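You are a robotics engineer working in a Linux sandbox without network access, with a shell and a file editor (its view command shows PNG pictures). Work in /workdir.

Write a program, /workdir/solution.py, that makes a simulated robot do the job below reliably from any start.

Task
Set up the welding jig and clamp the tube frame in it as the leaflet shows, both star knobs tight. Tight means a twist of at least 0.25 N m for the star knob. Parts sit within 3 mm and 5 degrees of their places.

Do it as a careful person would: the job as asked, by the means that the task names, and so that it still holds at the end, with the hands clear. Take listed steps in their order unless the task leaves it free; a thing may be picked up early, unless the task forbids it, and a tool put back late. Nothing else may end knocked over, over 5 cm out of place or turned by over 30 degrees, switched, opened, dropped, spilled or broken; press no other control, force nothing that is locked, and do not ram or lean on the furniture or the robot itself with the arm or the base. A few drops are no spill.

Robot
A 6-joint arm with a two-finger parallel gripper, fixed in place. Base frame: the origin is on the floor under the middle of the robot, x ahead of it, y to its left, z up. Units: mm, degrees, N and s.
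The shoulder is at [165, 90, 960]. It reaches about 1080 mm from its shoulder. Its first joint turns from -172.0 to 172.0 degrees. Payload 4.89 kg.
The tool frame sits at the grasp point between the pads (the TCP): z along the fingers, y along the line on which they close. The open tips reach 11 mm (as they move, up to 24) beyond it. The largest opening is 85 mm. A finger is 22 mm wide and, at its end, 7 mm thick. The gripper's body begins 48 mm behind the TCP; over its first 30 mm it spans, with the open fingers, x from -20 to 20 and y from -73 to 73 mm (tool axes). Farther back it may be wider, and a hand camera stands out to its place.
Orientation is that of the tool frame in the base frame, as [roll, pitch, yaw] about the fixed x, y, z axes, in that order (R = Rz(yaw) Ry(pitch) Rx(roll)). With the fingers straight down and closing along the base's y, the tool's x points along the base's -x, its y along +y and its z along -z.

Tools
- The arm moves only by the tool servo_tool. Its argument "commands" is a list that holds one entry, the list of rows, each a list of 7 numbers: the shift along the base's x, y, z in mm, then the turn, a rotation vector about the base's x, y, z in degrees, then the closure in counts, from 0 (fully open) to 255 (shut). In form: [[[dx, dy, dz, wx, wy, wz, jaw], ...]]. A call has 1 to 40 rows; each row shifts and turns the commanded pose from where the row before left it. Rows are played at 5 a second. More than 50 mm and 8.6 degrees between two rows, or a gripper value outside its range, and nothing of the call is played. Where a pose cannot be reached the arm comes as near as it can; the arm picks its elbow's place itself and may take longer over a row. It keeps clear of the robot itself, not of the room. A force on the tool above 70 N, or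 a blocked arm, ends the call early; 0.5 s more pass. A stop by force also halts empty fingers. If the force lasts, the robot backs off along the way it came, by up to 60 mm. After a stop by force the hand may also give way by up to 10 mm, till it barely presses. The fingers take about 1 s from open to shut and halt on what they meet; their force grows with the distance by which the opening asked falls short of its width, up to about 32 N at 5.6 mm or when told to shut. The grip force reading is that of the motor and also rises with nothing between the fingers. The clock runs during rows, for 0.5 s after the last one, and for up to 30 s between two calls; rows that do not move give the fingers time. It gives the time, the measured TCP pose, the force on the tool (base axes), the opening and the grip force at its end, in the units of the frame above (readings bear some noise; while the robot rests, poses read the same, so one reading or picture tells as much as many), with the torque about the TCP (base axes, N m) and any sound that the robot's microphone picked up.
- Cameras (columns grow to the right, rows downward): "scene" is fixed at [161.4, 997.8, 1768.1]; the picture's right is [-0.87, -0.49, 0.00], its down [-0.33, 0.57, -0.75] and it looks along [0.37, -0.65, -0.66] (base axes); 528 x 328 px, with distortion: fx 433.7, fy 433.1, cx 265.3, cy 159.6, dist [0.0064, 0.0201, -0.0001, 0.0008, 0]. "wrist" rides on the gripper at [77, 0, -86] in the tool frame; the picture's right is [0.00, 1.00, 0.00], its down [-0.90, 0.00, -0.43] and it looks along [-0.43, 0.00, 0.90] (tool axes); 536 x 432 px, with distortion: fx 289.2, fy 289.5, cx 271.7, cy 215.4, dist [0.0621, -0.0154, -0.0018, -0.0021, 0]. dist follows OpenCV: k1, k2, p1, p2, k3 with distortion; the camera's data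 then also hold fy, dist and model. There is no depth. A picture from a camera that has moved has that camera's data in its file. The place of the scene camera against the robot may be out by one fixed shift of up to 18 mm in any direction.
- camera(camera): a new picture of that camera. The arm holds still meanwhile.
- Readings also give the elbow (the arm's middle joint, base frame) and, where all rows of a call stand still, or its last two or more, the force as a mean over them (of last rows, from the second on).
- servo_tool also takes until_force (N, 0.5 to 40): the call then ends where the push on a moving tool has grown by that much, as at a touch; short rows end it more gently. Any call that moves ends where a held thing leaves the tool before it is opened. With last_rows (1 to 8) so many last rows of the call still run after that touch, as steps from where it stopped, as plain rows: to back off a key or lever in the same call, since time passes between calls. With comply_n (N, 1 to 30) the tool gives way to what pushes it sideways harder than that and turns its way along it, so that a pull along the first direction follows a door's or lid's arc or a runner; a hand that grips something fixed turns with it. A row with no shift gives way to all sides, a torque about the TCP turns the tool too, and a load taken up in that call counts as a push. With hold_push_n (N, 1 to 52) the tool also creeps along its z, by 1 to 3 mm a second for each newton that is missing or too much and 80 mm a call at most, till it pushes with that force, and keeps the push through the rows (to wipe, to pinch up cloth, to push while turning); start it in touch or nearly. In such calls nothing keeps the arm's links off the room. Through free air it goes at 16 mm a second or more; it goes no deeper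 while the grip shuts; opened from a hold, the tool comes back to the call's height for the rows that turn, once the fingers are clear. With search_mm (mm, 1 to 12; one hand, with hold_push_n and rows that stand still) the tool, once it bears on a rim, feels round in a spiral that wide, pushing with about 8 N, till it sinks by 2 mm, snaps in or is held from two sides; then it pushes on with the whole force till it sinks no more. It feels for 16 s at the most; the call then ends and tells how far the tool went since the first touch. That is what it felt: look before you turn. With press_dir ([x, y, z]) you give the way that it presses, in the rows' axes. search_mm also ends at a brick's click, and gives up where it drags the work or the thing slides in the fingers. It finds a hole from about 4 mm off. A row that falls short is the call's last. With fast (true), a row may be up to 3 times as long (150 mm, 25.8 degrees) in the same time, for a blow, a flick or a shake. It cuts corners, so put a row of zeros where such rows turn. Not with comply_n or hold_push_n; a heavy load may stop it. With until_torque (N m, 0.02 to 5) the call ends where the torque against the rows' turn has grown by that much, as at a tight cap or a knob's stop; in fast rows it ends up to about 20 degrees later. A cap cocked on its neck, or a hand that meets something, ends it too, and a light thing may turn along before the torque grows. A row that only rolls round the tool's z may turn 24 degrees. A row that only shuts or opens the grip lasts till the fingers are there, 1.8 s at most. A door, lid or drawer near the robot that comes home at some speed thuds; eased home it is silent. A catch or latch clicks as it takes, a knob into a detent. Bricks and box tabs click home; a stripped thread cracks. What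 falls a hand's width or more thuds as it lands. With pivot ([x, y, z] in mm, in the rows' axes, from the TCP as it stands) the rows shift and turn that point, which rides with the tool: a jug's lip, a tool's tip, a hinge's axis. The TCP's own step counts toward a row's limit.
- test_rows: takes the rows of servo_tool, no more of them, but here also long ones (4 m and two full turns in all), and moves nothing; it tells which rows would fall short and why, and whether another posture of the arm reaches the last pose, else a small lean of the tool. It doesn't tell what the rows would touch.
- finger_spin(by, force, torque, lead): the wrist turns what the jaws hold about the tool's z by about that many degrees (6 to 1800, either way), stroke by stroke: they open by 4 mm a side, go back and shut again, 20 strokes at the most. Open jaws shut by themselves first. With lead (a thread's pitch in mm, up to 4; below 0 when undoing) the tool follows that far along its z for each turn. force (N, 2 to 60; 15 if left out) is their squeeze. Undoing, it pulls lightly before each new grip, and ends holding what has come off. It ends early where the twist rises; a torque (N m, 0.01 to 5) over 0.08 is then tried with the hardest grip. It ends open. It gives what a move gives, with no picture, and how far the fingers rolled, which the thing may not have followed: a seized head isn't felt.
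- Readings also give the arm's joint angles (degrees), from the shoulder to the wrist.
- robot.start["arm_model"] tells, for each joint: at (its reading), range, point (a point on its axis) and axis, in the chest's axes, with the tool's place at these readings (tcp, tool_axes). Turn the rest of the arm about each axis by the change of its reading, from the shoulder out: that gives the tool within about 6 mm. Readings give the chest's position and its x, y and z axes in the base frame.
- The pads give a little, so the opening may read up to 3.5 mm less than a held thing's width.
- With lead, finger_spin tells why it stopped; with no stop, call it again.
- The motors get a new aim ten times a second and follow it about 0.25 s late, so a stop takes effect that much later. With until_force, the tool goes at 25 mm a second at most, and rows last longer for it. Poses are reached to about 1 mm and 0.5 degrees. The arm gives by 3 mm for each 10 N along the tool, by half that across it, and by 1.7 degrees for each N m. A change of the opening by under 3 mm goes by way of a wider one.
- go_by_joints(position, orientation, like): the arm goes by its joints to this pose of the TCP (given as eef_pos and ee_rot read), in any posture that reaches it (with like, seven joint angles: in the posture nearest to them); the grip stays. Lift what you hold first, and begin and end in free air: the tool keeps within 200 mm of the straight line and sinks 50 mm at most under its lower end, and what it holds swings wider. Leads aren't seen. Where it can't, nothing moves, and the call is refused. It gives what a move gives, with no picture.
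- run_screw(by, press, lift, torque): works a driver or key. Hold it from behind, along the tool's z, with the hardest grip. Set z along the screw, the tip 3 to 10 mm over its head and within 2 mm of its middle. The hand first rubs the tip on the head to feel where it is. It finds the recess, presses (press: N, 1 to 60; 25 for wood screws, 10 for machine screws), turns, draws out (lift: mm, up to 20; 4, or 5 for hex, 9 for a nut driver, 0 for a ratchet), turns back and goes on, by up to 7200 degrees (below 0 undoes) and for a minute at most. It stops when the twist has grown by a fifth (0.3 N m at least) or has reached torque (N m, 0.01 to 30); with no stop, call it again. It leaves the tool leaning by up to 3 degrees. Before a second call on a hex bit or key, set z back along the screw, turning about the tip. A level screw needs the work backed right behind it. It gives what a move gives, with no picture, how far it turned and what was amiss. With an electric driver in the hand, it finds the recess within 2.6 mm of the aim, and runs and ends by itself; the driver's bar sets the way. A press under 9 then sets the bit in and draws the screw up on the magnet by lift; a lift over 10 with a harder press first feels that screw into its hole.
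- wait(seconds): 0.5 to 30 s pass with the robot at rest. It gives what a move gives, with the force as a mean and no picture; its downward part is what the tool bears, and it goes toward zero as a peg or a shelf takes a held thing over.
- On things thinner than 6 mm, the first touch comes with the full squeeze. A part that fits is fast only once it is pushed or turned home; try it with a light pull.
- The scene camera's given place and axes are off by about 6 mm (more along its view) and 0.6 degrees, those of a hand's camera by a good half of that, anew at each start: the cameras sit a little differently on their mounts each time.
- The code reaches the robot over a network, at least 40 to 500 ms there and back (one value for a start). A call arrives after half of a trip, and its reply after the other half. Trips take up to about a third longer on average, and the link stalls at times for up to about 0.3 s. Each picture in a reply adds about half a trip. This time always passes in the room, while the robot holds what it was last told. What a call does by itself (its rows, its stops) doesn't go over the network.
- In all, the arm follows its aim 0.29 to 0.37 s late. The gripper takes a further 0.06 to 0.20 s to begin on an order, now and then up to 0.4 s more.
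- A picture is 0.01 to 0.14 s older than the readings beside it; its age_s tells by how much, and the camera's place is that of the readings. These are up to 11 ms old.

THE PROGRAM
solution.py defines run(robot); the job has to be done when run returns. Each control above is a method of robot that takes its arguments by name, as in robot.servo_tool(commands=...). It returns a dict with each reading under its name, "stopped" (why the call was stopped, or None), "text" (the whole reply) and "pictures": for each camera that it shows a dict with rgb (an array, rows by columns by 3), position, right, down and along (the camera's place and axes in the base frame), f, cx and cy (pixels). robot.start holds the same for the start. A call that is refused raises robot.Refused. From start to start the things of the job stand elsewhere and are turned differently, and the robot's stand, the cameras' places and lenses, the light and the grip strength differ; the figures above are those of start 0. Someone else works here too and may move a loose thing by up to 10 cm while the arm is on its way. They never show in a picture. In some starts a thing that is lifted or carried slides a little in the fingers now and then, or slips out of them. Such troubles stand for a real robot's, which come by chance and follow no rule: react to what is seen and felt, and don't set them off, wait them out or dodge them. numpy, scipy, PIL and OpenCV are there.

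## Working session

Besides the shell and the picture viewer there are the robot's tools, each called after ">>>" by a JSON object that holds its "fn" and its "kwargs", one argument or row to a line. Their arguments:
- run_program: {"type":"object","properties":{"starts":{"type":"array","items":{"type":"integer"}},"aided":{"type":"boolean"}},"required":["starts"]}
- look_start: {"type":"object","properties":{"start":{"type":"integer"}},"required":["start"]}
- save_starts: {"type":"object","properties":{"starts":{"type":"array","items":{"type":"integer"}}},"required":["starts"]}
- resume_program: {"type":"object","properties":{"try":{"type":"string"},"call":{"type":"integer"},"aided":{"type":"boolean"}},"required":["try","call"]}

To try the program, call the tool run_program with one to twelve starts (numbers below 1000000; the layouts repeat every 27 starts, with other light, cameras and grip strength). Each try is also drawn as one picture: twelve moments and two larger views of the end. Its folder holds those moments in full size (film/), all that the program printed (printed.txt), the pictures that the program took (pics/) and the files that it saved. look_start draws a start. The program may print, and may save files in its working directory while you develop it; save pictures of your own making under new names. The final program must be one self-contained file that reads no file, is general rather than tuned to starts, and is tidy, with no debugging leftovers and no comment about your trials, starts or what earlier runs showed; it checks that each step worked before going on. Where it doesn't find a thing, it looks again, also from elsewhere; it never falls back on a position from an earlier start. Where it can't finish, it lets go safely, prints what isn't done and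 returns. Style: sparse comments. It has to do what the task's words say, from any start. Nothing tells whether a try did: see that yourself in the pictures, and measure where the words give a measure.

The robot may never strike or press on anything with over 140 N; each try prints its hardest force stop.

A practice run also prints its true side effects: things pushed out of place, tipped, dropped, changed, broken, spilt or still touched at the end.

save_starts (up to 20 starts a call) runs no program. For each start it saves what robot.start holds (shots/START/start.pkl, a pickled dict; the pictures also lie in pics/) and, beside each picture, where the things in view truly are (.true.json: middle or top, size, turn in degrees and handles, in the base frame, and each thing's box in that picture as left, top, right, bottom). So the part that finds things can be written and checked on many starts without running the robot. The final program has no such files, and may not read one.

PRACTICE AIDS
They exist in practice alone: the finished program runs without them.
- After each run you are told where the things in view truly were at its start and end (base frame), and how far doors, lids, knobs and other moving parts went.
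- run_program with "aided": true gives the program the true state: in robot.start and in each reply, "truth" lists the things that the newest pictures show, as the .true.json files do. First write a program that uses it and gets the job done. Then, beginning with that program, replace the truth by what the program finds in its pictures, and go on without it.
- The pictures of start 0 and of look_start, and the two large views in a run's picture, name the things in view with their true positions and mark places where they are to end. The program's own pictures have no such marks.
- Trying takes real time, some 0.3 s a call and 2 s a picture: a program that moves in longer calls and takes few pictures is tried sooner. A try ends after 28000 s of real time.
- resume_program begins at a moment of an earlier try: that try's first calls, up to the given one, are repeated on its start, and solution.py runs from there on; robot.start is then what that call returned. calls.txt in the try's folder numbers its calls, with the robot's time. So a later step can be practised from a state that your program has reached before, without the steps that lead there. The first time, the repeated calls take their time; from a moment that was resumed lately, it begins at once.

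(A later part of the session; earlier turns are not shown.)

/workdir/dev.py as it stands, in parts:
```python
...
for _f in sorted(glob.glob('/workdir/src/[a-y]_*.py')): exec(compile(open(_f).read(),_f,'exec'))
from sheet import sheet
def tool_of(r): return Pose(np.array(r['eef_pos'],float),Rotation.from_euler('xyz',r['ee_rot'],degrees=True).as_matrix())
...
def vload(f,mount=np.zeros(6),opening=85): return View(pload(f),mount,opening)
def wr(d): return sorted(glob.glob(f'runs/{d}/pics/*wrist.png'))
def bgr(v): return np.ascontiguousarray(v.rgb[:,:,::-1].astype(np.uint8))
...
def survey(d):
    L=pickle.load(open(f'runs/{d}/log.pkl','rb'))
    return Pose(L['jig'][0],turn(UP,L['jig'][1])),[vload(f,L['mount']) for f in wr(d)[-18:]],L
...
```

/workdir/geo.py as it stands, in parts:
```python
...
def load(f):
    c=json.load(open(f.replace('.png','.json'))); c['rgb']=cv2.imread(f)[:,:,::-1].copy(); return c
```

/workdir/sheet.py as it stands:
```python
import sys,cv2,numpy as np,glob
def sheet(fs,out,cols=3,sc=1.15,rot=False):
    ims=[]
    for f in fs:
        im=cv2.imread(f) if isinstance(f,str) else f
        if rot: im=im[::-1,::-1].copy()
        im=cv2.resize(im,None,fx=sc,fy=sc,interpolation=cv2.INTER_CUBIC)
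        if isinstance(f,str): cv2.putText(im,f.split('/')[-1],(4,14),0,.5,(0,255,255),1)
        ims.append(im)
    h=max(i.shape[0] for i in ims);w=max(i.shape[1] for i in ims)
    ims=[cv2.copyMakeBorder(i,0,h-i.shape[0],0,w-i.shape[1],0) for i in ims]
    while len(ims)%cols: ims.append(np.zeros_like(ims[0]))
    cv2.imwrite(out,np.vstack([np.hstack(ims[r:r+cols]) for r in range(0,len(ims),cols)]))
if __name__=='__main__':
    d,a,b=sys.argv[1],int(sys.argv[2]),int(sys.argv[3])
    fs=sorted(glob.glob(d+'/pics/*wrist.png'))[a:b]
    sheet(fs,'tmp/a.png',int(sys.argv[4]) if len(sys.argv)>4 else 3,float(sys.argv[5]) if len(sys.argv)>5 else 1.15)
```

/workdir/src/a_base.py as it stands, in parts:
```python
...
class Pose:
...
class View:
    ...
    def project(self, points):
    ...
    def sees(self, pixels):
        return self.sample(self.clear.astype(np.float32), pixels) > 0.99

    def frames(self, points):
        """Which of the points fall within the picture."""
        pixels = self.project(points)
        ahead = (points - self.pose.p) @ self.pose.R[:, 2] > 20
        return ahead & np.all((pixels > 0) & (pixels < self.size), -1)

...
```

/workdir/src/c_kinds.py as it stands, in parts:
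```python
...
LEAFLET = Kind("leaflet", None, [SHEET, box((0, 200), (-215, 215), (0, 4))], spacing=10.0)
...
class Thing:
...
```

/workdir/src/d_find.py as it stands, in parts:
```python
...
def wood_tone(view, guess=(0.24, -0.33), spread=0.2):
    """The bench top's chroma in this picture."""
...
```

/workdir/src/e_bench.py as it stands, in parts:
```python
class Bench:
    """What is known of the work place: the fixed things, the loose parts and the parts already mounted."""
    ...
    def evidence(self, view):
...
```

>>> {"fn": "run_program", "kwargs": {
  "starts": [4,5,7,12,13,17,21,22],
  "aided": true
}}

```text
start 4: the program ran to its end; ended at 50 s after 38 calls; force stops 0; side effects: none; picture: runs/010_start4/film.png
truly, at the start (base frame, mm): stop pin middle [636.0, -259.0, 766.0], turned -66.0 degrees; stop pin middle [570.0, -95.0, 768.0], turned 126.0 degrees; stop pin middle [466.0, -211.0, 766.0], turned -162.0 degrees; stop pin middle [497.0, 90.0, 766.0], turned 177.0 degrees; stop pin middle [889.0, -133.0, 766.0], turned 90.0 degrees; stop pin middle [833.0, -212.0, 766.0], turned 58.0 degrees; long frame tube middle [840.0, 202.0, 752.0], turned -103.0 degrees; short frame tube middle [639.0, 722.0, 752.0], turned 2.0 degrees; locating pin middle [576.0, -313.0, 773.0], turned -135.0 degrees; hinge barrel middle [794.0, -1.0, 751.0], turned 32.0 degrees; bridge clamp middle [621.0, -93.0, 746.0], turned -1.0 degrees; thick washer middle [486.0, -299.0, 745.0], turned -148.0 degrees; long frame tube middle [748.0, 436.0, 752.0], turned 166.0 degrees; short frame tube middle [658.0, 581.0, 752.0], turned 157.0 degrees; locating pin middle [724.0, -220.0, 773.0], turned -25.0 degrees; hinge barrel middle [811.0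, -301.0, 751.0], turned 82.0 degrees
truly, at the end (base frame, mm): stop pin middle [636.0, -259.0, 766.0], turned -66.0 degrees; stop pin middle [570.0, -95.0, 768.0], turned 126.0 degrees; stop pin middle [466.0, -211.0, 766.0], turned -162.0 degrees; stop pin middle [497.0, 90.0, 766.0], turned 177.0 degrees; stop pin middle [889.0, -133.0, 766.0], turned 90.0 degrees; stop pin middle [833.0, -212.0, 766.0], turned 58.0 degrees; long frame tube middle [840.0, 202.0, 752.0], turned -103.0 degrees; short frame tube middle [639.0, 722.0, 752.0], turned 2.0 degrees; locating pin middle [576.0, -313.0, 773.0], turned -135.0 degrees; hinge barrel middle [794.0, -1.0, 751.0], turned 32.0 degrees; bridge clamp middle [621.0, -93.0, 746.0], turned -1.0 degrees; thick washer middle [486.0, -299.0, 745.0], turned -148.0 degrees; short frame tube middle [658.0, 581.0, 752.0], turned 157.0 degrees; locating pin middle [724.0, -220.0, 773.0], turned -25.0 degrees; hinge barrel middle [811.0, -301.0, 751.0], turned 82.0 degrees; bridge clamp middle [705.0, -101.0, 746.0], turned -10.0 degrees
[649.93 200.05 772.14] 0.05 [ 2.97 -1.08 -3.78 -0.12  0.45  0.24] [33, 15, 15, 24, 16, 19, 31] 0.173

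start 5: the program ran to its end; ended at 50 s after 38 calls; force stops 0; side effects: none; picture: runs/010_start5/film.png
truly, at the start (base frame, mm): stop pin middle [593.0, -524.0, 766.0], turned 113.0 degrees; stop pin middle [731.0, -254.0, 766.0], turned 9.0 degrees; stop pin middle [737.0, -312.0, 766.0], turned -49.0 degrees; stop pin middle [568.0, -33.0, 766.0], turned 22.0 degrees; stop pin middle [656.0, -573.0, 766.0], turned 77.0 degrees; stop pin middle [708.0, -382.0, 766.0], turned 35.0 degrees; long frame tube middle [706.0, 174.0, 752.0], turned 1.0 degrees; short frame tube middle [715.0, 322.0, 752.0], turned 172.0 degrees; locating pin middle [948.0, -430.0, 773.0], turned -80.0 degrees; hinge barrel middle [889.0, 12.0, 751.0], turned -22.0 degrees; bridge clamp middle [852.0, -342.0, 746.0], turned -13.0 degrees; thick washer middle [777.0, -557.0, 745.0], turned -176.0 degrees; long frame tube middle [837.0, 242.0, 752.0], turned -8.0 degrees; short frame tube middle [696.0, 421.0, 752.0], turned 25.0 degrees; locating pin middle [739.0, -520.0, 750.0], turned 51.0 degrees; hinge barrel middle [583.0, -219.0, 751.0], turned 43.0 degrees
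truly, at the end (base frame, mm): stop pin middle [593.0, -524.0, 766.0], turned 113.0 degrees; stop pin middle [731.0, -254.0, 766.0], turned 9.0 degrees; stop pin middle [737.0, -312.0, 766.0], turned -49.0 degrees; stop pin middle [568.0, -33.0, 766.0], turned 22.0 degrees; stop pin middle [656.0, -573.0, 766.0], turned 77.0 degrees; stop pin middle [708.0, -382.0, 766.0], turned 35.0 degrees; long frame tube middle [706.0, 174.0, 752.0], turned 1.0 degrees; locating pin middle [948.0, -430.0, 773.0], turned -80.0 degrees; hinge barrel middle [889.0, 12.0, 751.0], turned -22.0 degrees; bridge clamp middle [852.0, -342.0, 746.0], turned -13.0 degrees; thick washer middle [777.0, -557.0, 745.0], turned -176.0 degrees; long frame tube middle [837.0, 242.0, 752.0], turned -8.0 degrees; locating pin middle [739.0, -520.0, 750.0], turned 51.0 degrees; hinge barrel middle [583.0, -219.0, 751.0], turned 43.0 degrees; bridge clamp middle [792.0, -370.0, 746.0], turned -1.0 degrees; thick washer middle [856.0, -525.0, 745.0], turned -113.0 degrees
[749.63 -49.52 772.31] -0.06 [ 1.65  1.28  3.5  -0.02  0.11  0.18] [33, 16, 13, 21, 16, 16, 30] 0.147

start 7: the program ran to its end; ended at 59 s after 40 calls; force stops 0; side effects: none; picture: runs/010_start7/film.png
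truly, at the start (base frame, mm): stop pin middle [785.0, 31.0, 766.0], turned -151.0 degrees; stop pin middle [453.0, 122.0, 752.0], turned 93.0 degrees; stop pin middle [878.0, 46.0, 766.0], turned 16.0 degrees; stop pin middle [397.0, 227.0, 766.0], turned 169.0 degrees; stop pin middle [639.0, -27.0, 766.0], turned 91.0 degrees; stop pin middle [660.0, 429.0, 766.0], turned 63.0 degrees; long frame tube middle [316.0, 576.0, 752.0], turned -144.0 degrees; short frame tube middle [74.0, 619.0, 752.0], turned -14.0 degrees; locating pin middle [897.0, 291.0, 773.0], turned -166.0 degrees; hinge barrel middle [802.0, 412.0, 751.0], turned 19.0 degrees; bridge clamp middle [682.0, 151.0, 746.0], turned 51.0 degrees; thick washer middle [878.0, 168.0, 745.0], turned 112.0 degrees; long frame tube middle [263.0, 626.0, 752.0], turned 48.0 degrees; short frame tube middle [295.0, 765.0, 752.0], turned -146.0 degrees; locating pin middle [747.0, -30.0, 773.0], turned 16.0 degrees; hinge barrel middle [530.0, 542.0, 751.0], turned 151.0 degrees
truly, at the end (base frame, mm): stop pin middle [785.0, 31.0, 766.0], turned -151.0 degrees; stop pin middle [453.0, 122.0, 752.0], turned 93.0 degrees; stop pin middle [878.0, 46.0, 766.0], turned 16.0 degrees; stop pin middle [397.0, 227.0, 766.0], turned 169.0 degrees; stop pin middle [639.0, -27.0, 766.0], turned 91.0 degrees; stop pin middle [660.0, 429.0, 766.0], turned 63.0 degrees; long frame tube middle [316.0, 576.0, 752.0], turned -144.0 degrees; short frame tube middle [74.0, 619.0, 752.0], turned -14.0 degrees; locating pin middle [897.0, 291.0, 773.0], turned -166.0 degrees; hinge barrel middle [802.0, 412.0, 751.0], turned 19.0 degrees; bridge clamp middle [682.0, 151.0, 746.0], turned 51.0 degrees; thick washer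 middle [878.0, 168.0, 745.0], turned 112.0 degrees; long frame tube middle [263.0, 626.0, 752.0], turned 48.0 degrees; short frame tube middle [295.0, 765.0, 752.0], turned -146.0 degrees; locating pin middle [747.0, -30.0, 773.0], turned 16.0 degrees; hinge barrel middle [530.0, 542.0, 751.0], turned 151.0 degrees
[460.5  389.04 772.22] 45.01 [-1.1  -2.59 -5.01  0.13  0.22  0.13] [33, 17, 15, 23, 16, 14, 30] 0.141

start 12: the program ran to its end; ended at 60 s after 39 calls; force stops 0; side effects: none; picture: runs/010_start12/film.png
truly, at the start (base frame, mm): stop pin middle [931.0, -286.0, 766.0], turned 7.0 degrees; stop pin middle [617.0, -4.0, 766.0], turned 132.0 degrees; stop pin middle [687.0, -461.0, 766.0], turned 173.0 degrees; stop pin middle [944.0, -147.0, 766.0], turned 113.0 degrees; stop pin middle [867.0, -360.0, 766.0], turned 87.0 degrees; stop pin middle [797.0, -397.0, 766.0], turned 10.0 degrees; long frame tube middle [987.0, 172.0, 752.0], turned 81.0 degrees; short frame tube middle [753.0, 293.0, 752.0], turned -8.0 degrees; locating pin middle [690.0, -402.0, 773.0], turned -177.0 degrees; hinge barrel middle [698.0, -142.0, 751.0], turned -3.0 degrees; bridge clamp middle [811.0, -165.0, 746.0], turned -97.0 degrees; thick washer middle [765.0, -480.0, 745.0], turned 176.0 degrees; long frame tube middle [772.0, 392.0, 752.0], turned -10.0 degrees; short frame tube middle [741.0, 546.0, 752.0], turned -64.0 degrees; locating pin middle [796.0, -266.0, 773.0], turned -90.0 degrees; hinge barrel middle [1015.0, -173.0, 751.0], turned 47.0 degrees
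truly, at the end (base frame, mm): stop pin middle [931.0, -286.0, 766.0], turned 7.0 degrees; stop pin middle [617.0, -4.0, 766.0], turned 132.0 degrees; stop pin middle [687.0, -461.0, 766.0], turned 173.0 degrees; stop pin middle [944.0, -147.0, 766.0], turned 113.0 degrees; stop pin middle [867.0, -360.0, 766.0], turned 87.0 degrees; stop pin middle [797.0, -397.0, 766.0], turned 10.0 degrees; long frame tube middle [987.0, 172.0, 752.0], turned 81.0 degrees; short frame tube middle [753.0, 293.0, 752.0], turned -8.0 degrees; locating pin middle [690.0, -402.0, 773.0], turned -177.0 degrees; hinge barrel middle [698.0, -142.0, 751.0], turned -3.0 degrees; bridge clamp middle [811.0, -165.0, 746.0], turned -97.0 degrees; thick washer middle [765.0, -480.0, 745.0], turned 176.0 degrees; long frame tube middle [772.0, 392.0, 752.0], turned -10.0 degrees; short frame tube middle [741.0, 546.0, 752.0], turned -64.0 degrees; locating pin middle [796.0, -266.0, 773.0], turned -90.0 degrees; hinge barrel middle [1015.0, -173.0, 751.0], turned 47.0 degrees
[799.64  49.53 772.35] 0.0 [-2.96 -0.65 -1.74  0.4   0.17  0.31] [33, 19, 16, 24, 17, 14, 31] 0.172
stop fell short [ 720.  292. 1031.] 0.8794698269789182 1.0746217589850162

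start 13: the program ran to its end; ended at 52 s after 38 calls; force stops 0; side effects: none; picture: runs/010_start13/film.png
truly, at the start (base frame, mm): stop pin middle [560.0, 108.0, 766.0], turned -16.0 degrees; stop pin middle [905.0, -254.0, 766.0], turned -114.0 degrees; stop pin middle [617.0, -557.0, 766.0], turned 11.0 degrees; stop pin middle [562.0, -128.0, 766.0], turned 51.0 degrees; stop pin middle [595.0, -513.0, 766.0], turned 80.0 degrees; stop pin middle [534.0, -332.0, 766.0], turned -147.0 degrees; long frame tube middle [653.0, 177.0, 752.0], turned 2.0 degrees; short frame tube middle [637.0, 455.0, 752.0], turned -158.0 degrees; locating pin middle [861.0, -483.0, 773.0], turned 3.0 degrees; hinge barrel middle [888.0, -10.0, 751.0], turned 63.0 degrees; bridge clamp middle [683.0, -344.0, 746.0], turned 3.0 degrees; thick washer middle [843.0, -392.0, 745.0], turned -20.0 degrees; long frame tube middle [706.0, 240.0, 752.0], turned -8.0 degrees; short frame tube middle [641.0, 329.0, 752.0], turned -177.0 degrees; locating pin middle [688.0, -481.0, 773.0], turned 20.0 degrees; hinge barrel middle [734.0, -548.0, 751.0], turned 35.0 degrees
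truly, at the end (base frame, mm): stop pin middle [560.0, 108.0, 766.0], turned -16.0 degrees; stop pin middle [905.0, -254.0, 766.0], turned -114.0 degrees; stop pin middle [617.0, -557.0, 766.0], turned 11.0 degrees; stop pin middle [562.0, -128.0, 766.0], turned 51.0 degrees; stop pin middle [595.0, -513.0, 766.0], turned 80.0 degrees; stop pin middle [534.0, -332.0, 766.0], turned -147.0 degrees; long frame tube middle [653.0, 177.0, 752.0], turned 2.0 degrees; short frame tube middle [637.0, 455.0, 752.0], turned -158.0 degrees; locating pin middle [861.0, -483.0, 773.0], turned 3.0 degrees; hinge barrel middle [888.0, -10.0, 751.0], turned 63.0 degrees; bridge clamp middle [683.0, -344.0, 746.0], turned 3.0 degrees; thick washer middle [843.0, -392.0, 745.0], turned -20.0 degrees; long frame tube middle [706.0, 240.0, 752.0], turned -8.0 degrees; short frame tube middle [641.0, 329.0, 752.0], turned -177.0 degrees; locating pin middle [688.0, -481.0, 773.0], turned 20.0 degrees; hinge barrel middle [734.0, -548.0, 751.0], turned 35.0 degrees
[700.41 -49.37 772.3 ] -0.01 [ 3.34  0.67  2.22 -0.21 -0.18 -0.  ] [33, 17, 13, 23, 16, 16, 30] 0.15

start 17: the program ran to its end; ended at 64 s after 38 calls; force stops 0; side effects: none; picture: runs/010_start17/film.png
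truly, at the start (base frame, mm): stop pin middle [600.0, -100.0, 766.0], turned -124.0 degrees; stop pin middle [1004.0, -350.0, 766.0], turned 77.0 degrees; stop pin middle [590.0, -155.0, 766.0], turned 119.0 degrees; stop pin middle [642.0, -550.0, 766.0], turned 29.0 degrees; stop pin middle [945.0, -407.0, 766.0], turned -131.0 degrees; stop pin middle [942.0, -333.0, 766.0], turned -10.0 degrees; long frame tube middle [740.0, 177.0, 752.0], turned -5.0 degrees; short frame tube middle [695.0, 237.0, 752.0], turned -180.0 degrees; locating pin middle [754.0, -283.0, 750.0], turned -9.0 degrees; hinge barrel middle [573.0, -241.0, 751.0], turned -14.0 degrees; bridge clamp middle [721.0, -486.0, 746.0], turned -10.0 degrees; thick washer middle [570.0, -330.0, 745.0], turned 84.0 degrees; long frame tube middle [955.0, 359.0, 752.0], turned 135.0 degrees; short frame tube middle [570.0, 207.0, 752.0], turned 91.0 degrees; locating pin middle [732.0, -320.0, 773.0], turned 34.0 degrees; hinge barrel middle [873.0, -336.0, 751.0], turned -1.0 degrees
truly, at the end (base frame, mm): stop pin middle [600.0, -100.0, 766.0], turned -124.0 degrees; stop pin middle [1004.0, -350.0, 766.0], turned 77.0 degrees; stop pin middle [590.0, -155.0, 766.0], turned 119.0 degrees; stop pin middle [642.0, -550.0, 766.0], turned 29.0 degrees; stop pin middle [945.0, -407.0, 766.0], turned -131.0 degrees; stop pin middle [942.0, -333.0, 766.0], turned -10.0 degrees; long frame tube middle [740.0, 177.0, 752.0], turned -5.0 degrees; short frame tube middle [695.0, 237.0, 752.0], turned -180.0 degrees; locating pin middle [754.0, -283.0, 750.0], turned -9.0 degrees; hinge barrel middle [573.0, -241.0, 751.0], turned -14.0 degrees; bridge clamp middle [721.0, -486.0, 746.0], turned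 -10.0 degrees; thick washer middle [570.0, -330.0, 745.0], turned 84.0 degrees; long frame tube middle [955.0, 359.0, 752.0], turned 135.0 degrees; short frame tube middle [570.0, 207.0, 752.0], turned 91.0 degrees; locating pin middle [732.0, -320.0, 773.0], turned 34.0 degrees; hinge barrel middle [873.0, -336.0, 751.0], turned -1.0 degrees
[749.53 -50.98 772.45] 0.01 [ 1.07  1.83  0.73  0.36 -0.02  0.06] [33, 19, 13, 22, 16, 16, 30] 0.163

start 21: the program ran to its end; ended at 62 s after 38 calls; force stops 0; side effects: none; picture: runs/010_start21/film.png
truly, at the start (base frame, mm): stop pin middle [445.0, -568.0, 766.0], turned -115.0 degrees; stop pin middle [150.0, -504.0, 766.0], turned 121.0 degrees; stop pin middle [267.0, -662.0, 766.0], turned 64.0 degrees; stop pin middle [196.0, -409.0, 766.0], turned 80.0 degrees; stop pin middle [506.0, -127.0, 766.0], turned -141.0 degrees; stop pin middle [398.0, -210.0, 766.0], turned -59.0 degrees; long frame tube middle [741.0, -54.0, 752.0], turned -42.0 degrees; short frame tube middle [807.0, 57.0, 752.0], turned 135.0 degrees; locating pin middle [512.0, -476.0, 773.0], turned -5.0 degrees; hinge barrel middle [532.0, -564.0, 751.0], turned -110.0 degrees; bridge clamp middle [360.0, -456.0, 746.0], turned -48.0 degrees; thick washer middle [473.0, -521.0, 745.0], turned 4.0 degrees; long frame tube middle [857.0, -78.0, 752.0], turned 136.0 degrees; short frame tube middle [918.0, 135.0, 752.0], turned -130.0 degrees; locating pin middle [361.0, -582.0, 773.0], turned -62.0 degrees; hinge barrel middle [475.0, -449.0, 751.0], turned 128.0 degrees
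truly, at the end (base frame, mm): stop pin middle [445.0, -568.0, 766.0], turned -115.0 degrees; stop pin middle [150.0, -504.0, 766.0], turned 121.0 degrees; stop pin middle [267.0, -662.0, 766.0], turned 64.0 degrees; stop pin middle [196.0, -409.0, 766.0], turned 80.0 degrees; stop pin middle [506.0, -127.0, 766.0], turned -141.0 degrees; stop pin middle [398.0, -210.0, 766.0], turned -59.0 degrees; long frame tube middle [741.0, -54.0, 752.0], turned -42.0 degrees; short frame tube middle [807.0, 57.0, 752.0], turned 135.0 degrees; locating pin middle [512.0, -476.0, 773.0], turned -5.0 degrees; hinge barrel middle [532.0, -564.0, 751.0], turned -110.0 degrees; bridge clamp middle [360.0, -456.0, 746.0], turned -48.0 degrees; thick washer middle [473.0, -521.0, 745.0], turned 4.0 degrees; long frame tube middle [857.0, -78.0, 752.0], turned 136.0 degrees; short frame tube middle [918.0, 135.0, 752.0], turned -130.0 degrees; locating pin middle [361.0, -582.0, 773.0], turned -62.0 degrees; hinge barrel middle [475.0, -449.0, 751.0], turned 128.0 degrees
[ 601.1  -246.7   772.18] -44.98 [-0.05 -0.17  4.38 -0.32  0.14 -0.11] [33, 15, 15, 23, 15, 17, 30] 0.148

start 22: the program ran to its end; ended at 63 s after 40 calls; force stops 0; side effects: none; picture: runs/010_start22/film.png
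truly, at the start (base frame, mm): stop pin middle [733.0, 203.0, 766.0], turned -15.0 degrees; stop pin middle [665.0, -2.0, 752.0], turned -138.0 degrees; stop pin middle [812.0, 130.0, 766.0], turned 74.0 degrees; stop pin middle [779.0, 21.0, 766.0], turned -152.0 degrees; stop pin middle [566.0, 531.0, 766.0], turned 86.0 degrees; stop pin middle [337.0, 202.0, 766.0], turned 176.0 degrees; long frame tube middle [242.0, 569.0, 752.0], turned 34.0 degrees; short frame tube middle [78.0, 610.0, 752.0], turned 30.0 degrees; locating pin middle [539.0, -21.0, 773.0], turned -75.0 degrees; hinge barrel middle [432.0, 166.0, 751.0], turned -107.0 degrees; bridge clamp middle [663.0, 183.0, 746.0], turned 57.0 degrees; thick washer middle [632.0, 363.0, 745.0], turned 165.0 degrees; long frame tube middle [162.0, 601.0, 752.0], turned 44.0 degrees; short frame tube middle [-30.0, 716.0, 752.0], turned 22.0 degrees; locating pin middle [723.0, -12.0, 773.0], turned -30.0 degrees; hinge barrel middle [690.0, 23.0, 751.0], turned -44.0 degrees
truly, at the end (base frame, mm): stop pin middle [733.0, 203.0, 766.0], turned -15.0 degrees; stop pin middle [665.0, -2.0, 752.0], turned -138.0 degrees; stop pin middle [812.0, 130.0, 766.0], turned 74.0 degrees; stop pin middle [779.0, 21.0, 766.0], turned -152.0 degrees; stop pin middle [566.0, 531.0, 766.0], turned 86.0 degrees; stop pin middle [337.0, 202.0, 766.0], turned 176.0 degrees; long frame tube middle [242.0, 569.0, 752.0], turned 34.0 degrees; short frame tube middle [78.0, 610.0, 752.0], turned 30.0 degrees; locating pin middle [539.0, -21.0, 773.0], turned -75.0 degrees; hinge barrel middle [432.0, 166.0, 751.0], turned -107.0 degrees; bridge clamp middle [663.0, 183.0, 746.0], turned 57.0 degrees; thick washer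 middle [632.0, 363.0, 745.0], turned 165.0 degrees; long frame tube middle [162.0, 601.0, 752.0], turned 44.0 degrees; short frame tube middle [-30.0, 716.0, 752.0], turned 22.0 degrees; locating pin middle [723.0, -12.0, 773.0], turned -30.0 degrees; hinge barrel middle [690.0, 23.0, 751.0], turned -44.0 degrees
[389.22 388.46 772.2 ] 45.07 [-1.36 -0.01 -4.07 -0.18  0.51 -0.16] [33, 17, 16, 25, 17, 15, 32] 0.192
```

```bash
cd /workdir; mkdir -p data; for d in runs/010_*; do cp -r $d data/; done; rm -rf data/*/film; du -sh data
sed -i "s|f'runs/{d}/pics/\*wrist.png'|f'{RD(d)}/pics/*wrist.png'|; s|f'runs/{d}/log.pkl'|f'{RD(d)}/log.pkl'|; s|^SURV=.*|SURV=[d.split('/')[-1] for d in sorted(glob.glob('data/010_*'))]|; s|^from sheet import sheet|from sheet import sheet\nimport os\nRD=lambda d: f'data/{d}' if os.path.exists(f'data/{d}') else f'runs/{d}'|" dev.py
sed -i 's/>3: out/>1.6: out/' t6.py; python t6.py; python - <<'E'
import pickle,numpy as np
for k in (4,17):
    d=np.array(pickle.load(open(f'/workdir/data/010_start{k}/log.pkl','rb'))['diff']); print(d.mean(0).round(2),d.std(0).round(2))
E
```

```text
59M	data
010_start12 1 [-104.4 -319.7  -32. ] 0.93 dict_values([2, 2, 2, 2, 6, 2, 1, 2]) 19 t 2.2 33.7
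   [('long frame tube', [987.0, 172.0, 752.0], [0.9, -1.4, 0.8]), ('hinge barrel', [698.0, -142.0, 751.0], [315.7, -31.0, 0.3]), ('thick washer', [765.0, -480.0, 745.0], [-0.4, -1.7, 0.3])] [('washer', [628.0, -302.0, 745.0], 0.7, 1)]
010_start13 1 [-104.1 -320.2  -32. ] 0.88 dict_values([2, 2, 2, 2, 5, 6, 2, 2]) 23 t 2.6 34.4
   [('short frame tube', [637.0, 455.0, 752.0], [0.2, 2.0, 0.8]), ('thick washer', [843.0, -392.0, 745.0], [2.0, 0.9, 0.3]), ('short frame tube', [641.0, 329.0, 752.0], [0.7, 1.4, 0.8]), ('hinge barrel', [734.0, -548.0, 751.0], [-0.0, 1.9, 0.3])] [('hinge barrel', [865.0, 101.0, 751.0], 0.68, 1), ('hinge barrel', [597.0, -507.0, 752.0], 0.61, 0), ('hinge barrel', [1091.0, 559.0, 752.0], 0.7, 0)]
010_start17 1 [-104.1 -320.2  -32. ] 0.84 dict_values([2, 2, 2, 2, 2, 6, 2, 2]) 20 t 1.8 21.4
   [('stop pin', [600.0, -100.0, 766.0], [0.0, -2.1, 0.4]), ('stop pin', [590.0, -155.0, 766.0], [-0.2, -1.7, 0.4]), ('long frame tube', [740.0, 177.0, 752.0], [-1.7, -1.0, 0.9]), ('short frame tube', [695.0, 237.0, 752.0], [-0.8, -1.2, 0.9]), ('locating pin', [754.0, -283.0, 750.0], [-1.8, -3.2, 3.5]), ('short frame tube', [570.0, 207.0, 752.0], [0.1, -2.3, 0.9]), ('locating pin', [732.0, -320.0, 773.0], [-0.8, -2.3, 0.4])] [('locating pin', [752.0, -286.0, 754.0], 0.67, 0)]
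010_start21 1 [-103.5 -320.2  -32. ] 0.61 dict_values([2, 2, 2, 6, 3, 2, 2, 2]) 21 t 1.7 25.1
   [('long frame tube', [741.0, -54.0, 752.0], [-0.3, 1.6, 0.7]), ('short frame tube', [807.0, 57.0, 752.0], [1.4, 0.7, 0.7]), ('hinge barrel', [532.0, -564.0, 751.0], [-0.4, 1.6, 0.2])] []
010_start22 1 [-104.6 -319.5  -32. ] 0.9 dict_values([2, 2, 2, 6, 2, 2, 2, 2]) 20 t 1.9 35.4
   [('locating pin', [539.0, -21.0, 773.0], [1.5, 0.8, 0.2]), ('hinge barrel', [432.0, 166.0, 751.0], [350.4, -139.6, 0.2]), ('locating pin', [723.0, -12.0, 773.0], [1.6, -0.9, 0.2]), ('hinge barrel', [690.0, 23.0, 751.0], [92.4, 3.4, 0.2])] [('stop pin', [665.0, -2.0, 753.0], 0.97, 0), ('hinge barrel', [233.0, 1099.0, 752.0], 0.7, 0), ('hinge barrel', [782.0, 26.0, 751.0], 0.65, 1)]
010_start4 1 [-104.4 -319.9  -32. ] 0.91 dict_values([2, 2, 2, 5, 2, 2, 2, 2]) 19 t 1.5 28.1
   [('stop pin', [570.0, -95.0, 768.0], [-103.3, -115.5, -1.9]), ('long frame tube', [748.0, 436.0, 752.0], [-1.7, 0.4, 0.6])] []
010_start5 1 [-103.4 -320.2  -32. ] 0.78 dict_values([2, 2, 2, 6, 2, 2, 2, 2]) 20 t 1.6 29.1
   [('hinge barrel', [889.0, 12.0, 751.0], [-306.2, -230.8, 0.3])] [('locating pin', [739.0, -520.0, 750.0], 0.98, 0), ('hinge barrel', [1140.0, 560.0, 752.0], 0.7, 0)]
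010_start7 1 [-104.  -320.2  -32. ] 0.65 dict_values([2, 2, 2, 6, 6, 2, 2, 2]) 24 t 4.0 35.2
   [('stop pin', [453.0, 122.0, 752.0], [2.3, 0.1, 0.6]), ('locating pin', [897.0, 291.0, 773.0], [1.8, 1.2, 0.2]), ('thick washer', [878.0, 168.0, 745.0], [2.4, 0.1, 0.2])] [('stop pin', [455.0, 122.0, 753.0], 0.84, 0), ('hinge barrel', [788.0, 37.0, 751.0], 0.68, 1), ('hinge barrel', [105.0, 833.0, 751.0], 0.67, 1), ('hinge barrel', [308.0, 1099.0, 752.0], 0.8, 0)]
[-0.22  0.47  0.05 -0.07  0.01  0.05] [0.17 0.22 0.24 0.04 0.03 0.04]
[-0.36 -0.42  0.09 -0.11  0.    0.01] [0.26 0.2  0.24 0.07 0.08 0.06]
```

```bash
cd /workdir; cat > t8.py <<'E'
from dev import *
import sys
ims=[]
for d,P in eval(sys.argv[1]):
    d='010_start%d'%d; P=np.array(P,float)
    jig,V,L=survey(d)
    B=Bench(jig,wood_tone(V[-9])); B.leaflet=Thing(LEAFLET,Pose(*pickle.load(open(f'tmp/leaf_{d}.pkl','rb'))))
    row=[]
    for v in V[-10:]:
        if v.frames(P[None]).all() and v.sees(v.project(P[None]))[0] and len(row)<4:
            m=B.evidence(v)[sys.argv[2]]; c=tuple(v.project(P).astype(float))
            a=cv2.getRectSubPix(bgr(v),(70,60),c); b=cv2.getRectSubPix(np.dstack([(m*127+127).astype(np.uint8)]*3),(70,60),c)
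            row.append(np.hstack([a,b]))
    ims+=row+[np.zeros((60,140,3),np.uint8)]*(4-len(row))
sheet(ims,'tmp/a.png',4,3)
E
python t8.py "[(12,(698,-142,751)),(22,(432,166,751)),(22,(690,23,751)),(5,(889,12,751)),(13,(865,101,751)),(13,(597,-507,751)),(22,(782,26,751)),(7,(105,833,751)),(7,(308,1099,752))]" rust
```

```text
(no output)
```

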